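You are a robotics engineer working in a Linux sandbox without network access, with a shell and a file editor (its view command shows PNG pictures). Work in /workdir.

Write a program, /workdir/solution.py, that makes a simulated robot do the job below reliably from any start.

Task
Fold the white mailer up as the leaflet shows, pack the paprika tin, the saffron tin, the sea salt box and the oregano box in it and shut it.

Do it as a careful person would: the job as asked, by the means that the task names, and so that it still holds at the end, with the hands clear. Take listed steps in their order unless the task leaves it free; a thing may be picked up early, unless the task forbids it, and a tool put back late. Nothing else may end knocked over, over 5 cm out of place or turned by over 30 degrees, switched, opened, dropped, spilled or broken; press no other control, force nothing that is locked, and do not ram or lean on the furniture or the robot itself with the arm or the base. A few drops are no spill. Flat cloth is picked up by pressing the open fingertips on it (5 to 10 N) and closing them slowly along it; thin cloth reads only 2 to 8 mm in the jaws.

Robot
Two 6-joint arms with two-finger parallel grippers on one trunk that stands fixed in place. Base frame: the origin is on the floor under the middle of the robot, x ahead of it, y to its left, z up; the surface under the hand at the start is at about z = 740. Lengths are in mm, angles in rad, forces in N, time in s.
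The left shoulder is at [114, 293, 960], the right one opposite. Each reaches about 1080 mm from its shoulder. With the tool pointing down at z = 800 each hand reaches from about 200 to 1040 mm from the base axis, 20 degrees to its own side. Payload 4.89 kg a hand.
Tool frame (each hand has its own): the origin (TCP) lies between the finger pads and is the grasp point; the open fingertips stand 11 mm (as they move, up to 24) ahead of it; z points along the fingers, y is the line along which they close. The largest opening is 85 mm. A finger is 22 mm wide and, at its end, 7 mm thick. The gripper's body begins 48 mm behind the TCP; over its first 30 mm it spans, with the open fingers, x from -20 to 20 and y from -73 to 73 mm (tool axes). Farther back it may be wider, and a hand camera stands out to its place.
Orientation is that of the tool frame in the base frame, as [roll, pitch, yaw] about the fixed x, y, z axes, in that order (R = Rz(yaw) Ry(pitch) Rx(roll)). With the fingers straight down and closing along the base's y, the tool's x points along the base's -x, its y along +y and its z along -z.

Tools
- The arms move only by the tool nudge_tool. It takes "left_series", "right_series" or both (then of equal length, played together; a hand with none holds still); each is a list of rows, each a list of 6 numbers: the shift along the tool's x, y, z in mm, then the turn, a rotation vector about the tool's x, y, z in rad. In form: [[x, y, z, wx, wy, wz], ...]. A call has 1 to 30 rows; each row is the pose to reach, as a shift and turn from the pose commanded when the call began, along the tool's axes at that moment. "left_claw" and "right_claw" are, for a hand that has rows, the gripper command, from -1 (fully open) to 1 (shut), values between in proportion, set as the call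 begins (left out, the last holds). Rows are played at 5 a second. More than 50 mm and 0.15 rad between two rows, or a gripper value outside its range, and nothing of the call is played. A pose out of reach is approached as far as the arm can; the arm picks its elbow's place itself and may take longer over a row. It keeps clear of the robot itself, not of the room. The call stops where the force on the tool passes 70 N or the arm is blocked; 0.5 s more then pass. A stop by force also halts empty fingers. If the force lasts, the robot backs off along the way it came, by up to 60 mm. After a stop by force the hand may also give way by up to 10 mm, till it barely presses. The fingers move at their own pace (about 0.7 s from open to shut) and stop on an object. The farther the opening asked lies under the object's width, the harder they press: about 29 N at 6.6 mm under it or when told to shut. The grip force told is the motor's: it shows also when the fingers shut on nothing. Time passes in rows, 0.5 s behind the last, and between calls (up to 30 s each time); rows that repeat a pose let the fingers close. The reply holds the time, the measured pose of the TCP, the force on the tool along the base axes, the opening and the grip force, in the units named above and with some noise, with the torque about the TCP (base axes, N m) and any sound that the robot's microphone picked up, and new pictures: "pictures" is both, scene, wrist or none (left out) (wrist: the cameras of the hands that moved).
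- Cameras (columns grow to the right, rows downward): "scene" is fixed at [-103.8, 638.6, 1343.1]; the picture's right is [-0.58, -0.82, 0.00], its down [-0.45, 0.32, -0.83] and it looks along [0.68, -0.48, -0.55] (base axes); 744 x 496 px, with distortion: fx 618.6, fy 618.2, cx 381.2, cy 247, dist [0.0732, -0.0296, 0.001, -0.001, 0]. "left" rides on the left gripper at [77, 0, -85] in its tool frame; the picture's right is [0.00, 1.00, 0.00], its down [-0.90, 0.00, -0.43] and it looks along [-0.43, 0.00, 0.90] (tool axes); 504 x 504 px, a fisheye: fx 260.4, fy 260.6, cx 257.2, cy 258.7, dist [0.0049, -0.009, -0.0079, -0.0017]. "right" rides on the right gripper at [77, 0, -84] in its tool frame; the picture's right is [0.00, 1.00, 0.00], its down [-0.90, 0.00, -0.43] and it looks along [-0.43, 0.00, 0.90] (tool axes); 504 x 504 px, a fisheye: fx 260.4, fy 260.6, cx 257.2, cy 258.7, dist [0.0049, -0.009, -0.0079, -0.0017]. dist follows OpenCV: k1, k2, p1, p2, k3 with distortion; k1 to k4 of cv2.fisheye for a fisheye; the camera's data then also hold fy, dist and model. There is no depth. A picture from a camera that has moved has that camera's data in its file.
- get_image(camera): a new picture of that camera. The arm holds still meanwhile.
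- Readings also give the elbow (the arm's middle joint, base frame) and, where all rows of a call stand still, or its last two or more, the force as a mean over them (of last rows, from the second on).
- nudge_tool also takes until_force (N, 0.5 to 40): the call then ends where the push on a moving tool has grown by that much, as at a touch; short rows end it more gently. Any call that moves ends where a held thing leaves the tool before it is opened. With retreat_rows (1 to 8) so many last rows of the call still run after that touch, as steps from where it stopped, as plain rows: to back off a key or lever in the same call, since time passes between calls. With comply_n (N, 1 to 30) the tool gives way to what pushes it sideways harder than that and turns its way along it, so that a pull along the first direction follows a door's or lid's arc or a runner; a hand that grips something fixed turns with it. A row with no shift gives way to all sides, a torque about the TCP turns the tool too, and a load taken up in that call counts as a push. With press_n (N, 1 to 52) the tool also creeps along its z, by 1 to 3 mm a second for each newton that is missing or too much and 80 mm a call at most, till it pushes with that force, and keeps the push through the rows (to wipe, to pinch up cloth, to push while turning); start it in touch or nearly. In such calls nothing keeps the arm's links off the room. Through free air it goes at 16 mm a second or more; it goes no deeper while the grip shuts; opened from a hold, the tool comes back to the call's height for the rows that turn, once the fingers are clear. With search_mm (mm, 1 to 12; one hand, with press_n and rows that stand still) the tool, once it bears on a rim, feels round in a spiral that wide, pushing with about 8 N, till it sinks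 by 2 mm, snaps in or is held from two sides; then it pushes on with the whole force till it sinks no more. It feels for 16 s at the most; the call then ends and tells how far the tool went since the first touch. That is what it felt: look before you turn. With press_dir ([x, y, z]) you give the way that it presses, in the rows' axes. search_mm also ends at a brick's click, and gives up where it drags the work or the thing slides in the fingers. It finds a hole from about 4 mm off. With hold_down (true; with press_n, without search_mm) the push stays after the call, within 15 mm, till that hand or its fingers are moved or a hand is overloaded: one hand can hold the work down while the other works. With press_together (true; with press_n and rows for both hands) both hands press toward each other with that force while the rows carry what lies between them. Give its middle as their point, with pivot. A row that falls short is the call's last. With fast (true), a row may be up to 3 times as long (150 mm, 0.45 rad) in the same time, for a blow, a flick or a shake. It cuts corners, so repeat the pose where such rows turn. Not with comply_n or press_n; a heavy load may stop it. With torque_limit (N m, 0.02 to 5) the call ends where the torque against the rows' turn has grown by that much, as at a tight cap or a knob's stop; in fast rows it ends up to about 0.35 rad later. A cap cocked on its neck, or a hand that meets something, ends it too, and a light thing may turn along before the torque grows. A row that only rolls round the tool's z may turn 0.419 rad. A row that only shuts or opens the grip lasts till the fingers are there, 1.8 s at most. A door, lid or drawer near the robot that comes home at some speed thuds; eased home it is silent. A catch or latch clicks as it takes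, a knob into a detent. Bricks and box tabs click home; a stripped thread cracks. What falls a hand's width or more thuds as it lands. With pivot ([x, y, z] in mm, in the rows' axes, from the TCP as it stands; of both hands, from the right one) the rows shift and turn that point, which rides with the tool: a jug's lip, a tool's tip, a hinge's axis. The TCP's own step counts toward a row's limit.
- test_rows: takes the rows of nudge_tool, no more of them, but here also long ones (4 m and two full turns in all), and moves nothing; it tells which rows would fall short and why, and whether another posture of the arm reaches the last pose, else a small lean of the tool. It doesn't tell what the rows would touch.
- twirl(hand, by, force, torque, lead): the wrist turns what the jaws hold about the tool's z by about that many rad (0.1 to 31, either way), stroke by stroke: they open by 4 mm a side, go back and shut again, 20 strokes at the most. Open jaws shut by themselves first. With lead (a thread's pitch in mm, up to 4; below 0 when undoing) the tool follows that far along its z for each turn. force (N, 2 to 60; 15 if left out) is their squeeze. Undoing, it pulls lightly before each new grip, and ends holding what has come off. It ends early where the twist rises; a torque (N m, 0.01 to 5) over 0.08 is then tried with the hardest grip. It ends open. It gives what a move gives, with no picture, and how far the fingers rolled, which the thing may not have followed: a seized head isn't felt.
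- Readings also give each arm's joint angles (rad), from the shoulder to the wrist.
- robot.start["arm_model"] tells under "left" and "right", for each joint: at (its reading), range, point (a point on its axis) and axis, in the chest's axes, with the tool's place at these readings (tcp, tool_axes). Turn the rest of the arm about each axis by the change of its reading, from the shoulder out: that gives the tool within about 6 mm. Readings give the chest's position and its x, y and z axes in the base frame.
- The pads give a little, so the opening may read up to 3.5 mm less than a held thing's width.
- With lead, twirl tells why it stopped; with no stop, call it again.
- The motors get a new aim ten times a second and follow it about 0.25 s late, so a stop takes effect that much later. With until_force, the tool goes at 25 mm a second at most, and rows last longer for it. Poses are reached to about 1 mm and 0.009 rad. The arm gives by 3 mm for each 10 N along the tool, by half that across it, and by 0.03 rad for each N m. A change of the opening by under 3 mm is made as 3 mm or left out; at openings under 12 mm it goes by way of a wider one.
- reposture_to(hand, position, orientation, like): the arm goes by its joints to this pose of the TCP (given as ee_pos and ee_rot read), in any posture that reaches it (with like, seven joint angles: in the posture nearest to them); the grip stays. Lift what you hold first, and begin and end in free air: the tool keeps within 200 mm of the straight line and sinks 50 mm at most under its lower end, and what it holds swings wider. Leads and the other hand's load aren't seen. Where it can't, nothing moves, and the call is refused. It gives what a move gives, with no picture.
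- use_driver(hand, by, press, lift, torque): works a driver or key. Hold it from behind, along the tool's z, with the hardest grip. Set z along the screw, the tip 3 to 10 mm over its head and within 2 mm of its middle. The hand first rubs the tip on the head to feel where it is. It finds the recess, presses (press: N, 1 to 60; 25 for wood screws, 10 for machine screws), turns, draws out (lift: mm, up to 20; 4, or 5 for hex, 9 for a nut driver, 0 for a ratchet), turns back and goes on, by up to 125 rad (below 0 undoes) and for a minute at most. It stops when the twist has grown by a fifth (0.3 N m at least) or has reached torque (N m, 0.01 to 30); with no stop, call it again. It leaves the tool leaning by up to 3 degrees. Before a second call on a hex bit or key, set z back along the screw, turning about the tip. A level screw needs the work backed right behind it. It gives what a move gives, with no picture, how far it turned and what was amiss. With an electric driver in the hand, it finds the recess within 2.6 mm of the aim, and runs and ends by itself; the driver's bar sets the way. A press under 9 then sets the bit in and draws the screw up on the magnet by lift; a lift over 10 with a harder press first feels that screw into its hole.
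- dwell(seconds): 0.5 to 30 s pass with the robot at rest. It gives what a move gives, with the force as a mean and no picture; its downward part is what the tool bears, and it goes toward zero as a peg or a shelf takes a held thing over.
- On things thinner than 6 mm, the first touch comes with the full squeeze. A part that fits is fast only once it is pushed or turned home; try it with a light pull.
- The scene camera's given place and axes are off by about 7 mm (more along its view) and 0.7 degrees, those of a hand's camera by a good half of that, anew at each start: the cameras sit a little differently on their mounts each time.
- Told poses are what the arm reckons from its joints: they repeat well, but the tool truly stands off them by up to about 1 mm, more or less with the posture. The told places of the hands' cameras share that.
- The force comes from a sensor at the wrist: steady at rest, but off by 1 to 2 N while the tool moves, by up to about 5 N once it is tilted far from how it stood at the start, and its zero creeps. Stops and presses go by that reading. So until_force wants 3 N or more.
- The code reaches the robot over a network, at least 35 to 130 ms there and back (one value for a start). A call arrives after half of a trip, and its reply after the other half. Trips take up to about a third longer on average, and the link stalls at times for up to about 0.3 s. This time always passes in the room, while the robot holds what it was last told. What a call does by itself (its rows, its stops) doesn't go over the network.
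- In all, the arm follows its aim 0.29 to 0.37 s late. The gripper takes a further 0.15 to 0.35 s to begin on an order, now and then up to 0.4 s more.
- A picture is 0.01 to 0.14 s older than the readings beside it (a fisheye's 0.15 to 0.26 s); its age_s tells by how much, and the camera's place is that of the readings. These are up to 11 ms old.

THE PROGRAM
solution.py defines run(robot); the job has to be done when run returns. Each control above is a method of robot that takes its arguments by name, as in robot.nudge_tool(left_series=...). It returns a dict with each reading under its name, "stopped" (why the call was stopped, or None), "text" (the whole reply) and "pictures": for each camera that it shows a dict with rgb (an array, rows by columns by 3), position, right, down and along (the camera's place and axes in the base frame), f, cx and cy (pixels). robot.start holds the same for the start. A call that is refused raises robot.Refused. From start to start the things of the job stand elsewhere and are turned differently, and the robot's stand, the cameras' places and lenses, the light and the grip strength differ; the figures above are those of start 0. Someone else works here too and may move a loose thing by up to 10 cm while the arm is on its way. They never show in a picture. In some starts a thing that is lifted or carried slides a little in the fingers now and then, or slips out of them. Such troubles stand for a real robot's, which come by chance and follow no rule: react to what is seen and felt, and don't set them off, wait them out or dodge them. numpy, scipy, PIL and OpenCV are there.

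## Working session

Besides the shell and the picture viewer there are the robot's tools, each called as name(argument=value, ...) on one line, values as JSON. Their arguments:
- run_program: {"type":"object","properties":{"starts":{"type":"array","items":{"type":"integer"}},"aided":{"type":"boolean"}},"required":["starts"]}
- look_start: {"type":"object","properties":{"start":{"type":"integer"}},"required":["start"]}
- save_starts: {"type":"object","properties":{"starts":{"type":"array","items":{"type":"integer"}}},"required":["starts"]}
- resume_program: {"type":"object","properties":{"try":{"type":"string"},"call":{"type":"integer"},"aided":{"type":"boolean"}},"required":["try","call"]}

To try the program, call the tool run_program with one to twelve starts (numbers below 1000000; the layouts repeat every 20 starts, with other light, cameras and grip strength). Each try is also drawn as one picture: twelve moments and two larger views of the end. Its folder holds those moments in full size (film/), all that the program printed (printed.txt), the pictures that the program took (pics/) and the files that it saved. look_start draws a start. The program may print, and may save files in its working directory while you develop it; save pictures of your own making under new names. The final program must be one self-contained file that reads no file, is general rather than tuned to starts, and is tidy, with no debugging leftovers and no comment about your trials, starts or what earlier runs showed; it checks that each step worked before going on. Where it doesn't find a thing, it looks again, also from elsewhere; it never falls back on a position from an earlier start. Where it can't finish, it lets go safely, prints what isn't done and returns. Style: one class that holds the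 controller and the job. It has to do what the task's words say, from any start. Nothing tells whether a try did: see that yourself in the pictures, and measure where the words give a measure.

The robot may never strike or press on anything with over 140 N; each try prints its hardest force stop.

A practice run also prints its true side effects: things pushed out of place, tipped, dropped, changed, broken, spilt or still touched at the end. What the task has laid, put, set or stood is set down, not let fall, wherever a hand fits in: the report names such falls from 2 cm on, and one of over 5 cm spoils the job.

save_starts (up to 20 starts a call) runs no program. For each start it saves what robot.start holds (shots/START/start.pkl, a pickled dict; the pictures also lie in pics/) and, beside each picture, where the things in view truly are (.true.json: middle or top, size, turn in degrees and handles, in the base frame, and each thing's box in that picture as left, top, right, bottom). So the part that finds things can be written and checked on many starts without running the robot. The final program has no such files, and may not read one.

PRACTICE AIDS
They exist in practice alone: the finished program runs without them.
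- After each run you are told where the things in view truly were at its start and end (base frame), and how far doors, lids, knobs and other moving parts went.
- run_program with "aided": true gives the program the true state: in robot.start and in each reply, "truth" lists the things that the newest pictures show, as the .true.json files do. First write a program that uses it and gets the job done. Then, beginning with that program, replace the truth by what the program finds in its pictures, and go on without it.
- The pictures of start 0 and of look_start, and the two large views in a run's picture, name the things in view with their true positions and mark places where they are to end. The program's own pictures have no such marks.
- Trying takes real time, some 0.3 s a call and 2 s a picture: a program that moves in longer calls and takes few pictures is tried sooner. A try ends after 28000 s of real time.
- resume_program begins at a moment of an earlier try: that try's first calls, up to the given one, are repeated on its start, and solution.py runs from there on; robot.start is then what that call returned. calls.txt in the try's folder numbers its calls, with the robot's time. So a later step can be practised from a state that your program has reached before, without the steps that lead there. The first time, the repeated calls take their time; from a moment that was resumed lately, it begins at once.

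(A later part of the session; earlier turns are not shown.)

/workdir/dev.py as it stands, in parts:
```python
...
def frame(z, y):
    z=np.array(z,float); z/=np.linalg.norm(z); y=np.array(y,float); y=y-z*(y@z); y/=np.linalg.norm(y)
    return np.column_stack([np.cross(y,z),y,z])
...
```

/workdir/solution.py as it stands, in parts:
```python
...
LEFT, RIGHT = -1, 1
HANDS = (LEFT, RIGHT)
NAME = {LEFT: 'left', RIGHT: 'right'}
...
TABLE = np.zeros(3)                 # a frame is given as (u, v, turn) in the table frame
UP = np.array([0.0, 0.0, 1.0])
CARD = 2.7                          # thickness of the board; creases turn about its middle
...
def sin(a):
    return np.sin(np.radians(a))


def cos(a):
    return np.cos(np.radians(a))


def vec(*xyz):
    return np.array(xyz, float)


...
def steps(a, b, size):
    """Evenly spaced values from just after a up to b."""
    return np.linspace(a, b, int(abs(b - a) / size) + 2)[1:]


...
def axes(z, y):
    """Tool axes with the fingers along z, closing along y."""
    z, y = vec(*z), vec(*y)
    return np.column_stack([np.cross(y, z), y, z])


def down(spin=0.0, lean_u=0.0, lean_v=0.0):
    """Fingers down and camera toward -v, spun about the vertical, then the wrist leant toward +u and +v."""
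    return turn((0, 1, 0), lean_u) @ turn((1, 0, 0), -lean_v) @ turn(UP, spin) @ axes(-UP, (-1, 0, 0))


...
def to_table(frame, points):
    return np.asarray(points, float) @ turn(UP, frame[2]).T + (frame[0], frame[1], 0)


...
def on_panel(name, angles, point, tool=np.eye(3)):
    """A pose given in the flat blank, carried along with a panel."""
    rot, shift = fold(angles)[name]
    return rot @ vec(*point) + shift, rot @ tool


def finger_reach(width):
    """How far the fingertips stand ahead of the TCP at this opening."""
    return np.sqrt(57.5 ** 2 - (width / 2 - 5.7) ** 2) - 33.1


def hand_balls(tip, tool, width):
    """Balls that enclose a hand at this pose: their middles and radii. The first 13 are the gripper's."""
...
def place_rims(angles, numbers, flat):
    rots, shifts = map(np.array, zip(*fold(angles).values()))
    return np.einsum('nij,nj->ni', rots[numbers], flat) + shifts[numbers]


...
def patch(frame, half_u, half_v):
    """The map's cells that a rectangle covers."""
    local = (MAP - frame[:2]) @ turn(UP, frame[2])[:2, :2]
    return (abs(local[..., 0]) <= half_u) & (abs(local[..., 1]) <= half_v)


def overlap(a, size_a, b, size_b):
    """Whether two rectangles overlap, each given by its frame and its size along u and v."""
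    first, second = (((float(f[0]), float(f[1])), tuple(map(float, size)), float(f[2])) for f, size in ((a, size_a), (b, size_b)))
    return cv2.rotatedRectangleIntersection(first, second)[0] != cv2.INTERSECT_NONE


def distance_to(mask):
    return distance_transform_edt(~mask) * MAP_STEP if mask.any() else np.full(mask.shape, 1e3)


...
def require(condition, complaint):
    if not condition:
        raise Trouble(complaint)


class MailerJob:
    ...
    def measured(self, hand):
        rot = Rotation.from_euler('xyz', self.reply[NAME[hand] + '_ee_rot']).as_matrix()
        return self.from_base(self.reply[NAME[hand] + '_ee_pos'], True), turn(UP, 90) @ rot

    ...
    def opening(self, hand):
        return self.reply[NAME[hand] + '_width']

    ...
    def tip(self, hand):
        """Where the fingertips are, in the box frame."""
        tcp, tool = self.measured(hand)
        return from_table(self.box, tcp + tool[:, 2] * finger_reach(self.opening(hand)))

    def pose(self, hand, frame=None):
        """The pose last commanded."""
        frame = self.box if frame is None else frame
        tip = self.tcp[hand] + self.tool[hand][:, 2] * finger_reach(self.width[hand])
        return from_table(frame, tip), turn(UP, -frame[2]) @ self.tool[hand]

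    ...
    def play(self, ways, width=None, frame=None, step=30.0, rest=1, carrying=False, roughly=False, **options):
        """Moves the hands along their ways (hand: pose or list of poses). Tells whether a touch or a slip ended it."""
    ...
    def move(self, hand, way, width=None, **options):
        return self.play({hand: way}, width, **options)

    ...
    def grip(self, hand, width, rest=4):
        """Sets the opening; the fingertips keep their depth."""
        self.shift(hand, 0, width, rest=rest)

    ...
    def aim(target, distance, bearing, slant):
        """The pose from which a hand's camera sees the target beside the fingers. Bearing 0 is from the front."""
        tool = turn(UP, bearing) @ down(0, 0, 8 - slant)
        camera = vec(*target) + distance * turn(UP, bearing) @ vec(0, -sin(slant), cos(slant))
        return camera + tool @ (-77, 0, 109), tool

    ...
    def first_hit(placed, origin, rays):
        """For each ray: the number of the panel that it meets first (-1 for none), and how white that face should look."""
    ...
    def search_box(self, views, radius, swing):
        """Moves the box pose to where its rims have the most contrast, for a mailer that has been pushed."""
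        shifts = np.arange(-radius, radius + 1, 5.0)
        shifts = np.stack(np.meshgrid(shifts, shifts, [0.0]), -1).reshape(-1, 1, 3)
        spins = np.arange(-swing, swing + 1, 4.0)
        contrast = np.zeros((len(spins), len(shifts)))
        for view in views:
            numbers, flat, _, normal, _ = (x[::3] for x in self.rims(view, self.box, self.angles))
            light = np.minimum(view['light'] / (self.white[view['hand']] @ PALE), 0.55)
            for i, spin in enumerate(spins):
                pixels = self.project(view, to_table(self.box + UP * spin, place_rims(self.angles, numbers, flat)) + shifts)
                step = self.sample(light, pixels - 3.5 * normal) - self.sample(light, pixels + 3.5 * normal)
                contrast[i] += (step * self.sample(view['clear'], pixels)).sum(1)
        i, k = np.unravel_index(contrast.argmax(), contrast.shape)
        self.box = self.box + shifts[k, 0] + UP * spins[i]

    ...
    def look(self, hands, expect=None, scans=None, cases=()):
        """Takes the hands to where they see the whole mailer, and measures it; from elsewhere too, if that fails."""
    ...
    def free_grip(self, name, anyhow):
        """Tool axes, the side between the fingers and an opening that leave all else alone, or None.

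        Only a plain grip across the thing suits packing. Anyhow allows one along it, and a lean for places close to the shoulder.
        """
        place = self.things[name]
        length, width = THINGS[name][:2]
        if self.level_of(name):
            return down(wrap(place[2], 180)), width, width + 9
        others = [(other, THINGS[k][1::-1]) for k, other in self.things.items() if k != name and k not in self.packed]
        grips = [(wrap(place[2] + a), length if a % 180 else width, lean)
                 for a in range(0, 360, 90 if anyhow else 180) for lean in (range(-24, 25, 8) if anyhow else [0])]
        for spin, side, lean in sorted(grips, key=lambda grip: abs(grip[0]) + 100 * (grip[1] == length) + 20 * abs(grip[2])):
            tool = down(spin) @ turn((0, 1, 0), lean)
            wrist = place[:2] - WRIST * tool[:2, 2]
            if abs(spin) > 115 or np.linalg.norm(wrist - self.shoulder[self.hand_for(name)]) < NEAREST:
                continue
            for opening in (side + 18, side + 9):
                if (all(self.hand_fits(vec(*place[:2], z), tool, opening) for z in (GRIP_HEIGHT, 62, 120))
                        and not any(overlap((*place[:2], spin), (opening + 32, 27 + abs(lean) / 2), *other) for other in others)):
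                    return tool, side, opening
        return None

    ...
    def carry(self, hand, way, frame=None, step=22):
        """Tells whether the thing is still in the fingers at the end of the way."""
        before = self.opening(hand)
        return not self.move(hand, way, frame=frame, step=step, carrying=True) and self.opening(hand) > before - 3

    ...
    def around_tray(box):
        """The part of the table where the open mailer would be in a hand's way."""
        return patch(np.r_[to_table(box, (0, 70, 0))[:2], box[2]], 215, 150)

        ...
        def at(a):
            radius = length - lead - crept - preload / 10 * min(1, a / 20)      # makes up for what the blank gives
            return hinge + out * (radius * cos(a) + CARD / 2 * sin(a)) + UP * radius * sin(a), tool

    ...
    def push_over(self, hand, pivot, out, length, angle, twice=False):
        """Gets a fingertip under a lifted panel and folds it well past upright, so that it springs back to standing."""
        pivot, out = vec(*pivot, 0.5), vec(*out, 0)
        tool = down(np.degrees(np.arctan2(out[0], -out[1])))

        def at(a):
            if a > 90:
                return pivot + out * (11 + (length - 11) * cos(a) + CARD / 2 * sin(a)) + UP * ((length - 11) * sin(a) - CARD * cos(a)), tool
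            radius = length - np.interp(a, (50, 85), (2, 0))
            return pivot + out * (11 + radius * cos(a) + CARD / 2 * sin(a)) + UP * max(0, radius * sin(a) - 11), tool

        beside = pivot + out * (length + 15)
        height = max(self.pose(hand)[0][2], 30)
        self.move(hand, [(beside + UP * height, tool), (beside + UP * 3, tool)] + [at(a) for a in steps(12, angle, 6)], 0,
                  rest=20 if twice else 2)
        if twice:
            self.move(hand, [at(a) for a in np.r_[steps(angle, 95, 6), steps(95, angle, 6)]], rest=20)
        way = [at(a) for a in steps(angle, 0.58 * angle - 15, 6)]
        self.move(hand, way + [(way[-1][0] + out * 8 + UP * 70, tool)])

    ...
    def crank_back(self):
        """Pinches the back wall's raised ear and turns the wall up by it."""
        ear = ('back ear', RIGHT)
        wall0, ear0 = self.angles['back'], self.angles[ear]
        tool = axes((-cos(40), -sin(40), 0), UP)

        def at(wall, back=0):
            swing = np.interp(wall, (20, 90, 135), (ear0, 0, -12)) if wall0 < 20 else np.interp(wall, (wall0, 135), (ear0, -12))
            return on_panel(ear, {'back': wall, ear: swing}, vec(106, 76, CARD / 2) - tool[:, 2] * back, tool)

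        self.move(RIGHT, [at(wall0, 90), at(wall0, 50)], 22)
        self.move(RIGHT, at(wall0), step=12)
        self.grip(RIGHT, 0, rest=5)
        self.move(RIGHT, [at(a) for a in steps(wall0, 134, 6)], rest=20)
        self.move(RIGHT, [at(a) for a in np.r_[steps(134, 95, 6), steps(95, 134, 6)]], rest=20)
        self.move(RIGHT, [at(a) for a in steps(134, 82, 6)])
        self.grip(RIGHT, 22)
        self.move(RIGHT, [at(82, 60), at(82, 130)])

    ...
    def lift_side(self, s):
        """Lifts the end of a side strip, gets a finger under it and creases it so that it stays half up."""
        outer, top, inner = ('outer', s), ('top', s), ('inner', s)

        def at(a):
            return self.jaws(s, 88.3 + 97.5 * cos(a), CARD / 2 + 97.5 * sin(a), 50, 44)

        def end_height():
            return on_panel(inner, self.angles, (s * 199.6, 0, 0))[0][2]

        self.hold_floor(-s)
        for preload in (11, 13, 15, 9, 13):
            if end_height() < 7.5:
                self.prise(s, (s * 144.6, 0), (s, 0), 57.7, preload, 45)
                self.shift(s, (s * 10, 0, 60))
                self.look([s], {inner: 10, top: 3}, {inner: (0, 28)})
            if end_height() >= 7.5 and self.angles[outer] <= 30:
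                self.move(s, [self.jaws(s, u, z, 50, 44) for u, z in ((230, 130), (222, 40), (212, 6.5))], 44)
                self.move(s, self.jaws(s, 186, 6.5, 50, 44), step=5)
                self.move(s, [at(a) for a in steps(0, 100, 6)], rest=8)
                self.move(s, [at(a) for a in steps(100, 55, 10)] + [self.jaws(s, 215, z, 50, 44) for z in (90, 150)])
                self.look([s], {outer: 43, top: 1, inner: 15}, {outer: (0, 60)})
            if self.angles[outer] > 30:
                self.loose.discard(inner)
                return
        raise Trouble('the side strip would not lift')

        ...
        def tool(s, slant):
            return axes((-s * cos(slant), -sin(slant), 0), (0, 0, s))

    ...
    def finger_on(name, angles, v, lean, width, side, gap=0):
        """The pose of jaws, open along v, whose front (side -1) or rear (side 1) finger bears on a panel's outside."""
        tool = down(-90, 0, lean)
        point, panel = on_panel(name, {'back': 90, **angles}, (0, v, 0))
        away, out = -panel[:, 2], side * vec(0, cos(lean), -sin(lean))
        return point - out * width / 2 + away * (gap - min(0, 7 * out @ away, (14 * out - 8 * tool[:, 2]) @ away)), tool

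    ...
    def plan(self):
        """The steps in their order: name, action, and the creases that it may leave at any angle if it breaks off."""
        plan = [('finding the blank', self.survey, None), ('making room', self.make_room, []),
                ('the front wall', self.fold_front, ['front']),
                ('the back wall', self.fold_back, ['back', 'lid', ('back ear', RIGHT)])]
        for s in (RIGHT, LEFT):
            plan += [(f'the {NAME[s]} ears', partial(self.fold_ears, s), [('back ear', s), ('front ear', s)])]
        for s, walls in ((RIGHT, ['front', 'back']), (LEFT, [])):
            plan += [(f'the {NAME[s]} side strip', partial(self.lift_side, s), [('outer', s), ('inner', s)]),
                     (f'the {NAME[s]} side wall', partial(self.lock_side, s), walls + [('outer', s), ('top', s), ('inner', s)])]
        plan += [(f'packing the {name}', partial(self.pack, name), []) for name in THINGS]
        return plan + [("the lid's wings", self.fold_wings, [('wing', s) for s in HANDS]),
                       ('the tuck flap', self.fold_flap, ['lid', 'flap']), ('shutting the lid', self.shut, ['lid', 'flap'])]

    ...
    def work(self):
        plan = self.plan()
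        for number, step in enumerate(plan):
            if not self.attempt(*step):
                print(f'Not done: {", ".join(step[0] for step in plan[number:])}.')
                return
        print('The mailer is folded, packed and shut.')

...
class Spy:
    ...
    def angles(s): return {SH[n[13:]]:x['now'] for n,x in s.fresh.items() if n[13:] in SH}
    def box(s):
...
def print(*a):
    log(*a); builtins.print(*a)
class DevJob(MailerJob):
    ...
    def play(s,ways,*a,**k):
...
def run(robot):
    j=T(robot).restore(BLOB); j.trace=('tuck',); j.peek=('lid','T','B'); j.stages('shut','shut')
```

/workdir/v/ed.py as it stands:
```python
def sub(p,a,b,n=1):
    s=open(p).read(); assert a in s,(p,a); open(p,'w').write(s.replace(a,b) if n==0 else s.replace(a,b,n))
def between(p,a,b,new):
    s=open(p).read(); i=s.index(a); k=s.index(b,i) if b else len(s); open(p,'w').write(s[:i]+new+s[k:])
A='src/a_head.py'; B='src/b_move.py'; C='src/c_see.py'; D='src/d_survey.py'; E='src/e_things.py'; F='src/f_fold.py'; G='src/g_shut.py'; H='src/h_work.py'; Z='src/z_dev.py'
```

resume_program(try="070_start5", call=374, aided=true)

```text
start 5: the program ran to its end; ended at 1040 s after 132 calls; force stops 0; side effects: none; picture: runs/081_start5/film.png
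truly, at the start (base frame, mm): white mailer middle [484.0, -52.0, 741.0], turned -105.0 degrees; paprika tin middle [471.0, 355.0, 749.0], turned -150.0 degrees; white mailer inside top [488.0, -53.0, 743.0], turned -105.0 degrees; saffron tin middle [396.0, -334.0, 748.0], turned -162.0 degrees; sea salt box middle [498.0, -296.0, 749.0], turned -43.0 degrees; oregano box middle [620.0, 182.0, 749.0], turned -131.0 degrees; white mailer left inner wall middle [529.0, 115.0, 741.0], turned to -0.0 degrees (shut 90.0, open 0.0); white mailer left wall top middle [522.0, 87.0, 741.0], turned to -0.0 degrees (shut 90.0, open 0.0); white mailer left outer wall middle [514.0, 59.0, 741.0], turned to -0.0 degrees (shut 90.0, open 0.0); white mailer left front ear middle [438.0, 71.0, 741.0], turned to -0.0 degrees (shut 90.0, open 0.0); white mailer left back ear middle [586.0, 31.0, 741.0], turned to 0.0 degrees (shut 90.0, open 0.0); white mailer left lid wing middle [659.0, 0.0, 741.0], turned to 0.0 degrees (shut 90.0, open 0.0); white mailer front wall middle [409.0, -32.0, 741.0], turned to 0.0 degrees (shut 90.0, open 0.0); white mailer back wall middle [560.0, -73.0, 741.0], turned to -0.0 degrees (shut 90.0, open 0.0); white mailer lid middle [633.0, -93.0, 741.0], turned to -0.0 degrees (shut 90.0, open 0.0); white mailer right lid wing middle [609.0, -186.0, 741.0], turned to 0.0 degrees (shut 90.0, open 0.0)
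truly, at the end (base frame, mm): white mailer middle [512.0, 0.0, 741.0], turned -90.0 degrees; sea salt box middle [511.0, -30.0, 769.0], turned 0.0 degrees; oregano box middle [512.0, 26.0, 771.0], turned -179.0 degrees; white mailer tuck flap middle [459.0, -1.0, 849.0], turned to 46.0 degrees (shut 90.0, open 0.0); white mailer lid middle [522.0, 0.0, 824.0], turned to 52.4 degrees (shut 90.0, open 0.0); white mailer left lid wing middle [510.0, 76.0, 809.0], turned to 92.2 degrees (shut 90.0, open 0.0); white mailer right lid wing middle [511.0, -76.0, 809.0], turned to 92.8 degrees (shut 90.0, open 0.0); white mailer right wall top middle [513.0, -85.0, 794.0], turned to 94.8 degrees (shut 90.0, open 0.0); white mailer left wall top middle [511.0, 85.0, 794.0], turned to 94.3 degrees (shut 90.0, open 0.0); white mailer front wall middle [461.0, -1.0, 768.0], turned to 90.7 degrees (shut 90.0, open 0.0); white mailer back wall middle [563.0, 0.0, 768.0], turned to 91.3 degrees (shut 90.0, open 0.0); white mailer right outer wall middle [513.0, -89.0, 768.0], turned to 89.5 degrees (shut 90.0, open 0.0); white mailer left inner wall middle [511.0, 81.0, 768.0], turned to 84.9 degrees (shut 90.0, open 0.0); white mailer left outer wall middle [511.0, 88.0, 768.0], turned to 89.5 degrees (shut 90.0, open 0.0); mailer leaflet middle [890.0, -115.0, 873.0], turned -104.0 degrees
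truly, parts that move: white mailer left inner wall turns from 90 (shut) to 0 (open) degrees: -0 at the start, -0 to 108.7 on the way, 84.9 at the end; white mailer left wall top turns from 90 (shut) to 0 (open) degrees: -0 at the start, -0 to 98.6 on the way, 94.3 at the end; white mailer left outer wall turns from 90 (shut) to 0 (open) degrees: -0 at the start, -0.1 to 90.5 on the way, 89.5 at the end; white mailer left front ear turns from 90 (shut) to 0 (open) degrees: -0 at the start, -0 to 147 on the way, 89.4 at the end; white mailer left back ear turns from 90 (shut) to 0 (open) degrees: 0 at the start, 0 to 144.1 on the way, 89.4 at the end; white mailer left lid wing turns from 90 (shut) to 0 (open) degrees: 0 at the start, 0 to 169.1 on the way, 92.2 at the end; white mailer front wall turns from 90 (shut) to 0 (open) degrees: 0 at the start, 0 to 131.4 on the way, 90.7 at the end; white mailer back wall turns from 90 (shut) to 0 (open) degrees: -0 at the start, -0 to 133 on the way, 91.3 at the end
o in.
  at 408 [] 
   416 shut/tuck l -1.4,127.0,163.9 F -1.5,-0.1,0.0 w44 T=47 lid=50 B=91
   418 shut/tuck l -1.1,21.0,151.0 F -0.8,0.0,0.1 w44 lid=50 T=47 B=91
   420 shut/tuck r 143.9,-25.4,216.8 F 0.2,-0.5,-0.1 w0 lid=50 T=47 B=91
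   422 shut/tuck l -0.9,-7.6,124.5 F -0.2,0.1,0.4 w44 T=47 lid=50 B=91
424 shut/tuck q=0.52 box=0,520,1 lid=30(50) T=84(47)
   426 shut/tuck r 0.7,66.7,40.0 F 0.7,-1.3,-0.6 w0 B=91 T=47 lid=50
   428 shut/tuck r 0.2,54.3,40.1 F 1.2,-0.6,-0.5 w0 B=91 T=47 lid=49
   430 shut/tuck l -1.0,-5.9,124.3 F -0.6,-0.1,0.1 w36 B=91 T=47 lid=49
   432 shut/tuck l -1.2,-23.0,72.2 F 1.8,0.1,3.2 w36 B=91 lid=86 T=47
   434 shut/tuck l -1.1,-29.3,59.7 F -1.2,0.6,6.0 w36 B=91 lid=86 T=47
   436 hut/tuck/press l -1.1,-29.3,59.5 F -1.8,1.0,7.4 w36 B=91 lid=86 T=46
   438 /release/shift l -1.2,-29.6,136.0 F -0.5,-0.2,0.0 w36 B=91 T=46 lid=52
   440 shut/tuck r 60.7,100.5,130.3 F 0.5,-1.3,-0.9 w0 T=46 lid=52 B=91
Trouble with shutting the lid: the flap did not go in.
  at 443 [] 
   455 shut/tuck l -0.0,127.2,164.7 F -1.3,-0.5,0.1 w44 T=46 lid=52 B=91
   457 shut/tuck l 0.6,21.7,151.9 F -1.5,-0.2,0.1 w44 lid=52 T=46 B=91
   459 shut/tuck r 143.2,-25.9,216.4 F 0.3,-0.7,-1.2 w0 lid=52 T=46 B=91
   461 shut/tuck l 0.4,-7.3,125.3 F -0.4,0.3,0.2 w44 T=46 lid=52 B=91
463 shut/tuck q=0.55 box=0,516,1 lid=30(52) T=84(46)
   465 shut/tuck r 0.5,65.8,38.8 F 1.2,-0.9,-0.3 w0 B=91 T=46 lid=52
   467 shut/tuck r 0.6,53.1,39.1 F 1.2,-0.5,-0.5 w0 B=91 T=46 lid=52
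   469 shut/tuck l 0.1,-5.5,125.4 F -0.3,-0.3,-0.2 w36 B=91 T=46 lid=52
   471 shut/tuck l 0.5,-23.6,73.4 F 1.5,0.5,2.1 w36 B=91 lid=85 T=46
   473 shut/tuck l 0.4,-30.2,60.1 F -0.9,-1.0,4.4 w36 B=91 lid=86 T=46
   475 hut/tuck/press l 0.4,-29.8,59.6 F -1.6,0.1,7.3 w36 B=92 lid=86 T=46
   477 /release/shift l 0.2,-30.0,137.0 F -0.8,-0.0,-0.6 w36 B=91 T=46 lid=52
   479 shut/tuck r 60.2,100.2,129.1 F 0.3,-1.1,-0.8 w0 T=46 lid=52 B=91
482 shut q=0.31 box=0,513,1 ERR[0.1 1.3 0.4] lid=91(52) T=88(46)
Trouble with shutting the lid: the flap did not go in.
  at 485 [] 
   493 shut/tuck l -0.6,127.7,163.5 F -1.6,-0.4,0.4 w44 T=46 lid=52 B=91
   495 shut/tuck l -0.3,22.0,150.6 F -1.6,-0.1,0.1 w44 lid=52 T=46 B=91
   497 shut/tuck r 143.8,-25.3,216.6 F -0.5,0.0,-1.1 w0 lid=52 T=46 B=91
   499 shut/tuck l -0.6,-7.2,124.9 F -0.0,0.7,-0.1 w44 T=46 lid=52 B=91
501 shut/tuck q=0.51 box=-0,510,0 ERR[-0.2 -1.6 -0.2] lid=31(52) T=84(46)
Trouble with shutting the lid: the lid did not come over.
  at 501 [] 
FAILED shut
```

```bash
cd /workdir && head -20 runs/081_start5/printed.txt | cut -c1-150; grep -v "^   " runs/081_start5/log.txt | head -8 | cut -c1-200
```

```text
   376 shut/tuck l -1.2,126.5,163.2 F -1.2,-0.4,-0.1 w44 T=55 lid=-30 B=90
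   378 shut/tuck l -0.4,20.4,150.9 F 0.0,0.4,0.7 w44 T=67 lid=13
   380 /release/shift r 73.3,-21.6,88.5 F 0.1,-0.3,-0.1 w0 T=67 lid=13
   382 shut/tuck r 144.4,-24.5,217.0 F 0.3,0.5,-1.2 w0 T=67 lid=13 B=91
   384 shut/tuck l -0.1,-7.7,124.4 F -0.5,-0.0,2.8 w45 T=82 lid=33 B=91
   388 shut/tuck r 0.6,65.5,40.1 F 0.6,-1.3,0.1 w0 T=83 B=91 lid=33
   390 shut/tuck r 0.8,54.3,40.3 F 0.7,2.3,-0.5 w0 T=88 B=91 lid=31
   392 shut/tuck l -0.4,-5.9,124.5 F -0.8,-0.6,2.6 w36 T=92 B=91 lid=29
   394 shut/tuck l -0.2,-36.3,72.3 F 2.3,-1.2,3.4 w37 T=92 B=91 lid=68
   396 shut/tuck l -0.5,-29.2,59.7 F -2.2,0.5,6.4 w36 B=91 lid=86 T=50
   398 hut/tuck/press l -0.5,-29.2,59.2 F -1.1,0.8,7.5 w36 B=92 lid=86 T=47
   400 /release/shift l 0.2,-29.6,136.1 F -0.7,-0.3,-0.3 w36 B=91 T=47 lid=50
   402 shut/tuck r 60.1,99.6,129.6 F 0.7,-1.3,-0.6 w0 T=47 lid=50 B=91
405 shut q=0.38 box=0,522,1 lid=91(50) T=88(47)
408 shut q=0.62 box=-0,521,1 lid=54(50)
Trouble with shutting the lid: the flap did not go in.
  at 408 [] 
   416 shut/tuck l -1.4,127.0,163.9 F -1.5,-0.1,0.0 w44 T=47 lid=50 B=91
   418 shut/tuck l -1.1,21.0,151.0 F -0.8,0.0,0.1 w44 lid=50 T=47 B=91
   420 shut/tuck r 143.9,-25.4,216.8 F 0.2,-0.5,-0.1 w0 lid=50 T=47 B=91
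386 shut/tuck q=0.74 box=-0,525,1 lid=34 T=82
405 shut q=0.38 box=0,522,1 lid=91(50) T=88(47)
408 shut q=0.62 box=-0,521,1 lid=54(50)
Trouble with shutting the lid: the flap did not go in.
  at 408 [] 
{'T': 47, 'Lw': 92, 'Rw': 93, 'lid': 50, 'Lt': 94, 'Rt': 95, 'LFe': 89, 'RFe': 89, 'Li': 85, 'Lo': 90, 'Ro': 90, 'F': 91, 'B': 91}
414  q=0.79 box=-0,520,0 ERR[-0.2 -1.5  0.1] T=47
424 shut/tuck q=0.52 box=0,520,1 lid=30(50) T=84(47)
```

```bash
cd /workdir && cat > mkfinal.sh <<'EOF'
#!/bin/bash
cd /workdir; (cat src/[a-y]_*.py; printf '\n\ndef run(robot):\n    MailerJob(robot).work()\n') > solution.py
EOF
chmod +x mkfinal.sh; awk 'length>120{print FILENAME":"FNR": "$0}' src/[a-y]_*.py; for f in src/[a-y]_*.py; do echo $f; head -2 $f | cut -c1-60; tail -2 $f | cut -c1-60 | cat -A | cut -c1-70; done
```

```text
src/a_head.py:212:     first, second = (((float(f[0]), float(f[1])), tuple(map(float, size)), float(f[2])) for f, size in ((a, size_a), (b, size_b)))
src/b_move.py:14:         self.on_table = self.to_leaflet = None              # maps of the distance to the table's edge and to the leaflet
src/b_move.py:73:                 rows[hand] += [(p + d * k / n, r @ Rotation.from_rotvec(w * k / n).as_matrix()) for k in range(1, n + 1)]
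src/b_move.py:89:                     np.r_[r0.T @ (p - p0), Rotation.from_matrix(r0.T @ r).as_rotvec()].tolist() for p, r in way[done:done + 30]]
src/b_move.py:98:                 short = 'out of reach' in self.reply['text'] and np.linalg.norm(self.measured(hand)[0] - self.tcp[hand]) > 1.5
src/b_move.py:135:         """Keeps the mailer pressed to the table with shut fingers, and has the other hand see that they are in place."""
src/c_see.py:37:             balls = list(zip(*hand_balls(tcp + tool[:, 2] * finger_reach(self.opening(hand)), tool, self.opening(hand))))
src/c_see.py:50:         return cv2.remap(view['rgb'], pixels, None, cv2.INTER_LINEAR), cv2.remap(view['clear'], pixels, None, cv2.INTER_NEAREST) > 0
src/c_see.py:63:         """For each ray: the number of the panel that it meets first (-1 for none), and how white that face should look."""
src/c_see.py:78:         Gives their panels' numbers, their places in the flat blank, their pixels, the way to the dark side and their weights.
src/c_see.py:89:         seen, whiteness = map(np.array, zip(*(self.first_hit(placed, origin, rays + k * across) for k in (-1.5, -0.5, 0.5, 1.5))))
src/c_see.py:143:             x = least_squares(misses, x, bounds=(-bounds, bounds), loss='cauchy', f_scale=reach / 3, max_nfev=15, xtol=1e-4).x
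src/c_see.py:174:                 pixels = self.project(view, to_table(self.box + UP * spin, place_rims(self.angles, numbers, flat)) + shifts)
src/c_see.py:183:         Cases are shapes that it may have instead of the expected one; scans (crease: range) name creases that may be anywhere.
src/c_see.py:211:             self.play({s: self.aim((*self.box[:2], 20), distance, s * bearing, slant) for s in hands}, 0, TABLE, rest=3, roughly=True)
src/c_see.py:234:             layers.append(np.where(clear, np.clip(rgb[..., 2] / np.percentile(rgb[clear, 2], 97) * 4 - 2.2, -1, 1), np.nan))
src/c_see.py:243:             score = cv2.matchTemplate(white, (shape / shape.sum() - ring / ring.sum()).astype(np.float32), cv2.TM_CCORR) / 2
src/d_survey.py:20:         for distance, bearing, slant, aside in ((330, 15, 25, 130), (340, 50, 38, 20), (270, 95, 15, 130), (330, 90, 45, 0)):
src/d_survey.py:21:             self.play({s: self.aim(middle + (s * aside, 0, 0), distance, s * bearing, slant) for s in HANDS}, frame=TABLE, rest=3)
src/d_survey.py:44:         wood = (abs(redness / np.median(redness[beside]) - 1.1) < 0.45) & (usual[..., 0] > 0.55 * np.median(usual[beside, 0]))
src/e_things.py:39:         Only a plain grip across the thing suits packing. Anyhow allows one along it, and a lean for places close to the shoulder.
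src/e_things.py:48:         for spin, side, lean in sorted(grips, key=lambda grip: abs(grip[0]) + 100 * (grip[1] == length) + 20 * abs(grip[2])):
src/e_things.py:55:                         and not any(overlap((*place[:2], spin), (opening + 32, 27 + abs(lean) / 2), *other) for other in others)):
src/e_things.py:163:         """The pose of jaws, open by 80, with one finger's pad and side in an inside corner and the other over the board."""
src/e_things.py:169:         """For each hand, the poses that close a finger in on an inside corner of the blank and keep it there along this path."""
src/e_things.py:214:         return (distance_to(swept) < 16) | (distance_to(fingers) < 46) | final | patch(path[-1], 385, 55) | self.around_tray(path[-1])
src/f_fold.py:40:                 return pivot + out * (11 + (length - 11) * cos(a) + CARD / 2 * sin(a)) + UP * ((length - 11) * sin(a) - CARD * cos(a)), tool
src/f_fold.py:46:         self.move(hand, [(beside + UP * height, tool), (beside + UP * 3, tool)] + [at(a) for a in steps(12, angle, 6)], 0,
src/f_fold.py:74:             swing = np.interp(wall, (20, 90, 135), (ear0, 0, -12)) if wall0 < 20 else np.interp(wall, (wall0, 135), (ear0, -12))
src/f_fold.py:117:         self.move(s, [(point + offset, tool) for offset in ((s * 55, -side * 20, 110), (s * 45, 0, 60), (s * 25, 0, 0), (0, 0, 0))], 0)
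src/f_fold.py:228:         require(self.angles[outer] > 82 and (self.clicks > clicks or level and self.retrying), 'the tab did not click home')
src/g_shut.py:11:         return self.carry(hand, [(vec(*p), down()) for p in ((hand * 165, 0, tip[2]), (hand * 135, 0, over), (u, 0, over))])
src/g_shut.py:60:             return on_panel(('wing', s), {**lid, ('wing', s): a}, vec(s * 104, 166, CARD / 2) - tool(s, 80)[:, 2] * back, tool(s, 80))
src/g_shut.py:127:         point, tool = self.finger_on('flap', {'lid': lid, 'flap': flap}, 232, np.interp(lid, (-30, 0, 34), (30, 22, 2)), 44, -1, gap)
src/g_shut.py:128:         return point, tool @ turn((0, 1, 0), np.interp(lid, (-30, 0), (-18, 0)))       # the slant spares the arm's reach
src/g_shut.py:157:         self.move(RIGHT, [(vec(150, 70, 160), down(90, 25, 10))] + [(vec(*p), tool) for p in ((60, 100, 110), (0, 80, 50), (0, 66, 40))])
src/g_shut.py:173:         self.look(HANDS, {'lid': 91, 'flap': 88}, cases=[{'lid': a, 'flap': b} for a in range(-30, 80, 4) for b in (45, 60, 100)])
src/h_work.py:30:                      (f'the {NAME[s]} side wall', partial(self.lock_side, s), walls + [('outer', s), ('top', s), ('inner', s)])]
src/h_work.py:33:                        ('the tuck flap', self.fold_flap, ['lid', 'flap']), ('shutting the lid', self.shut, ['lid', 'flap'])]
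src/h_work.py:36:         """Does one step; after trouble it lets go, sees how the mailer stands and tries again. Tells whether it is done."""
src/a_head.py
"""Folds a roll-end mailer from its flat blank, packs four t

$
$
src/b_move.py
class MailerJob:
    def __init__(self, robot):
        self.take_measured(hand)$
$
src/c_see.py
    # ------------------------------------------------------

        return mask$
$
src/d_survey.py
    # ------------------------------------------------------

        return {name: place for name, (_, place) in best.ite$
$
src/e_things.py

    def find(self, name):
        raise Trouble('the blank could not be brought to a c$
$
src/f_fold.py
    # ------------------------------------------------------

        self.loose -= set(locked)$
$
src/g_shut.py
    # ------------------------------------------------------

        self.look(HANDS, {'lid': 91, 'flap': 88}, cases=[{'l$
        require(home and self.angles['lid'] > 83, 'the flap $
src/h_work.py

    # ------------------------------------------------------
                return$
        print('The mailer is folded, packed and shut.')$
```

```bash
cd /workdir && python3 - <<'EOF'
exec(open('v/ed.py').read())
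def line(p,start,new):
    L=open(p).read().split('\n'); i=[k for k,l in enumerate(L) if l.strip().startswith(start)]
    assert len(i)==1,(p,start,i); ind=L[i[0]][:len(L[i[0]])-len(L[i[0]].lstrip())]
    L[i[0]]='\n'.join(ind+l if l else l for l in new.split('\n')); open(p,'w').write('\n'.join(L))
line(A,"first, second = (((float","first, second = ((tuple(map(float, frame[:2])), tuple(map(float, size)), float(frame[2]))\n                 for frame, size in ((a, size_a), (b, size_b)))")
sub(B,"# maps of the distance to the table's edge and to the leaflet","# maps of the distance to the table's edge and the leaflet")
line(B,"rows[hand] += [(p + d","rows[hand] += [(p + d * k, r @ Rotation.from_rotvec(w * k).as_matrix()) for k in np.arange(1, n + 1) / n]" if 0 else "rows[hand] += [(p + d * k / n, r @ Rotation.from_rotvec(w * k / n).as_matrix())\n               for k in range(1, n + 1)]")
line(B,"np.r_[r0.T @ (p - p0)","np.r_[r0.T @ (p - p0), Rotation.from_matrix(r0.T @ r).as_rotvec()].tolist()\nfor p, r in way[done:done + 30]]")
line(B,"short = 'out of reach'","miss = np.linalg.norm(self.measured(hand)[0] - self.tcp[hand])\nshort = 'out of reach' in self.reply['text'] and miss > 1.5")
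sub(B,"Keeps the mailer pressed to the table with shut fingers, and has the other hand see that they are in place.","Keeps the mailer pressed to the table with shut fingers; the other hand sees that they are in place.")
sub(C,"            tcp, tool = self.measured(hand)\n","            (tcp, tool), width = self.measured(hand), self.opening(hand)\n")
line(C,"balls = list(zip(*hand_balls","balls = list(zip(*hand_balls(tcp + tool[:, 2] * finger_reach(width), tool, width)))")
line(C,"return cv2.remap(view['rgb']","clear = cv2.remap(view['clear'], pixels, None, cv2.INTER_NEAREST) > 0\nreturn cv2.remap(view['rgb'], pixels, None, cv2.INTER_LINEAR), clear")
sub(C,"For each ray: the number of the panel that it meets first (-1 for none), and how white that face should look.","For each ray: the number of the first panel that it meets (or -1), and how white that face should look.")
sub(C,"Gives their panels' numbers, their places in the flat blank, their pixels, the way to the dark side and their weights.","Gives their panels' numbers, places in the flat blank, pixels, directions to the dark side and weights.")
line(C,"seen, whiteness = map(np.array","hits = [self.first_hit(placed, origin, rays + k * across) for k in (-1.5, -0.5, 0.5, 1.5)]\nseen, whiteness = map(np.array, zip(*hits))")
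line(C,"x = least_squares(","x = least_squares(misses, x, bounds=(-bounds, bounds), loss='cauchy', f_scale=reach / 3,\n                  max_nfev=15, xtol=1e-4).x")
sub(C,"            light = np.minimum(view['light']","            points = place_rims(self.angles, numbers, flat)\n            light = np.minimum(view['light']")
sub(C,"to_table(self.box + UP * spin, place_rims(self.angles, numbers, flat))","to_table(self.box + UP * spin, points)")
line(C,"Cases are shapes that","Cases are shapes that it may have instead of the expected one.\nScans (crease: range) name creases that may stand at any angle.")
line(C,"self.play({s: self.aim((*self.box[:2], 20), distance","poses = {s: self.aim((*self.box[:2], 20), distance, s * bearing, slant) for s in hands}\nself.play(poses, 0, TABLE, rest=3, roughly=True)")
line(C,"layers.append(np.where(clear","blue = rgb[..., 2] / np.percentile(rgb[clear, 2], 97)\nlayers.append(np.where(clear, np.clip(blue * 4 - 2.2, -1, 1), np.nan))")
line(C,"score = cv2.matchTemplate","template = (shape / shape.sum() - ring / ring.sum()).astype(np.float32)\nscore = cv2.matchTemplate(white, template, cv2.TM_CCORR) / 2")
line(D,"for distance, bearing, slant, aside in","for distance, bearing, slant, aside in ((330, 15, 25, 130), (340, 50, 38, 20),\n                                        (270, 95, 15, 130), (330, 90, 45, 0)):")
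line(D,"self.play({s: self.aim(middle","poses = {s: self.aim(middle + (s * aside, 0, 0), distance, s * bearing, slant) for s in HANDS}\nself.play(poses, frame=TABLE, rest=3)")
line(D,"wood = (abs(redness","wood = abs(redness / np.median(redness[beside]) - 1.1) < 0.45\nwood &= usual[..., 0] > 0.55 * np.median(usual[beside, 0])")
line(E,"Only a plain grip across","Only a plain grip across the thing suits packing.\nAnyhow allows one along it, and a lean for places close to the shoulder.")
line(E,"for spin, side, lean in sorted","grips.sort(key=lambda grip: abs(grip[0]) + 100 * (grip[1] == length) + 20 * abs(grip[2]))\nfor spin, side, lean in grips:")
sub(E,"""                if (all(self.hand_fits""","""                jaws = (*place[:2], spin), (opening + 32, 27 + abs(lean) / 2)
                if (all(self.hand_fits""")
sub(E,"overlap((*place[:2], spin), (opening + 32, 27 + abs(lean) / 2), *other)","overlap(*jaws, *other)")
sub(E,"The pose of jaws, open by 80, with one finger's pad and side in an inside corner and the other over the board.","The pose of jaws, open by 80, with one finger in an inside corner and the other over the board.")
sub(E,"For each hand, the poses that close a finger in on an inside corner of the blank and keep it there along this path.","For each hand, the poses that put a finger in an inside corner of the blank and keep it there on the path.")
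line(E,"return (distance_to(swept) < 16)","sliding = (distance_to(swept) < 16) | (distance_to(fingers) < 46)\nreturn sliding | final | patch(path[-1], 385, 55) | self.around_tray(path[-1])")
line(F,"return pivot + out * (11 + (length - 11)","reach, height = 11 + (length - 11) * cos(a), (length - 11) * sin(a) - CARD * cos(a)\nelse:")
between(F,"            if a > 90:\n","        beside = pivot + out * (length + 15)","""            if a > 90:
                reach, z = (length - 11) * cos(a), (length - 11) * sin(a) - CARD * cos(a)
            else:
                radius = length - np.interp(a, (50, 85), (2, 0))
                reach, z = radius * cos(a), max(0, radius * sin(a) - 11)
            return pivot + out * (11 + reach + CARD / 2 * sin(a)) + UP * z, tool

""")
between(F,"        height = max(self.pose(hand)[0][2], 30)","        if twice:","""        way = [(beside + UP * z, tool) for z in (max(self.pose(hand)[0][2], 30), 3)]
        self.move(hand, way + [at(a) for a in steps(12, angle, 6)], 0, rest=20 if twice else 2)
""")
line(F,"swing = np.interp(wall, (20, 90","swing = np.interp(wall, *ear_course)")
sub(F,"        tool = axes((-cos(40), -sin(40), 0), UP)\n","        ear_course = ((20, 90, 135), (ear0, 0, -12)) if wall0 < 20 else ((wall0, 135), (ear0, -12))\n        tool = axes((-cos(40), -sin(40), 0), UP)\n")
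line(F,"self.move(s, [(point + offset, tool) for offset in ((s * 55","offsets = (s * 55, -side * 20, 110), (s * 45, 0, 60), (s * 25, 0, 0), (0, 0, 0)\nself.move(s, [(point + offset, tool) for offset in offsets], 0)")
line(F,"require(self.angles[outer] > 82 and","home = self.clicks > clicks or level and self.retrying\nrequire(self.angles[outer] > 82 and home, 'the tab did not click home')")
line(G,"return self.carry(hand, [(vec(*p), down()) for p in ((hand * 165","way = (hand * 165, 0, tip[2]), (hand * 135, 0, over), (u, 0, over)\nreturn self.carry(hand, [(vec(*point), down()) for point in way])")
line(G,"return on_panel(('wing', s), {**lid","point = vec(s * 104, 166, CARD / 2) - tool(s, 80)[:, 2] * back\nreturn on_panel(('wing', s), {**lid, ('wing', s): a}, point, tool(s, 80))")
line(G,"point, tool = self.finger_on('flap', {'lid': lid, 'flap': flap}, 232","lean = np.interp(lid, (-30, 0, 34), (30, 22, 2))\npoint, tool = self.finger_on('flap', {'lid': lid, 'flap': flap}, 232, lean, 44, -1, gap)")
sub(G,"(-18, 0)))       # the slant spares the arm's reach","(-18, 0)))     # the slant spares the arm's reach")
line(G,"self.move(RIGHT, [(vec(150, 70, 160)","way = [(vec(*point), tool) for point in ((60, 100, 110), (0, 80, 50), (0, 66, 40))]\nself.move(RIGHT, [(vec(150, 70, 160), down(90, 25, 10))] + way)")
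line(G,"self.look(HANDS, {'lid': 91","sprung = [{'lid': lid, 'flap': flap} for lid in range(-30, 80, 4) for flap in (45, 60, 100)]\nself.look(HANDS, {'lid': 91, 'flap': 88}, cases=sprung)")
between(H,"            plan += [(f'the {NAME[s]} side strip'","        plan += [(f'packing","""            outer, top, inner = ('outer', s), ('top', s), ('inner', s)
            plan += [(f'the {NAME[s]} side strip', partial(self.lift_side, s), [outer, inner]),
                     (f'the {NAME[s]} side wall', partial(self.lock_side, s), walls + [outer, top, inner])]
""")
sub(H,"['lid', 'flap']), ('shutting the lid'","['lid', 'flap']),\n                       ('shutting the lid'")
sub(H,"Does one step; after trouble it lets go, sees how the mailer stands and tries again. Tells whether it is done.","Does one step and tells whether it is done. After trouble it lets go, looks anew and tries again.")
EOF
awk 'length>120{print FILENAME":"FNR": "$0}' src/[a-y]_*.py; ./mkfinal.sh; python3 -c "import solution" && cat > lint.py <<'EOF'
import ast,re,builtins
s=open('solution.py').read(); t=ast.parse(s)
for n in ast.walk(t):
    if isinstance(n,(ast.FunctionDef,ast.ClassDef)) and len(re.findall(r'\b'+n.name+r'\b',s))<2 and n.name not in('run','__init__'): print('unused def',n.name)
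    if isinstance(n,ast.FunctionDef):
        st={x.id for x in ast.walk(n) if isinstance(x,ast.Name) and isinstance(x.ctx,ast.Store)}|{a.arg for a in n.args.args}
        ld={x.id for x in ast.walk(n) if isinstance(x,ast.Name) and isinstance(x.ctx,ast.Load)}
        for k in st-ld-{'_','self'}: print('unused var',n.name,k)
allst={x.id for x in ast.walk(t) if isinstance(x,ast.Name) and isinstance(x.ctx,ast.Store)}|{a.arg for x in ast.walk(t) if isinstance(x,ast.arguments) for a in x.args+[y for y in(x.vararg,x.kwarg) if y]}|{x.name for x in ast.walk(t) if isinstance(x,(ast.FunctionDef,ast.ClassDef,ast.ExceptHandler))}|{(a.asname or a.name) for x in ast.walk(t) if isinstance(x,(ast.Import,ast.ImportFrom)) for a in x.names}|set(dir(builtins))
print('undefined',{x.id for x in ast.walk(t) if isinstance(x,ast.Name)}-allst)
for n in t.body:
    if isinstance(n,ast.Assign):
        for x in ast.walk(n.targets[0]):
            if isinstance(x,ast.Name) and len(re.findall(r'\b'+x.id+r'\b',s))<2: print('unused const',x.id)
print(len(s.split('\n')),'lines')
EOF
python3 lint.py
```

```text
undefined set()
1485 lines
```

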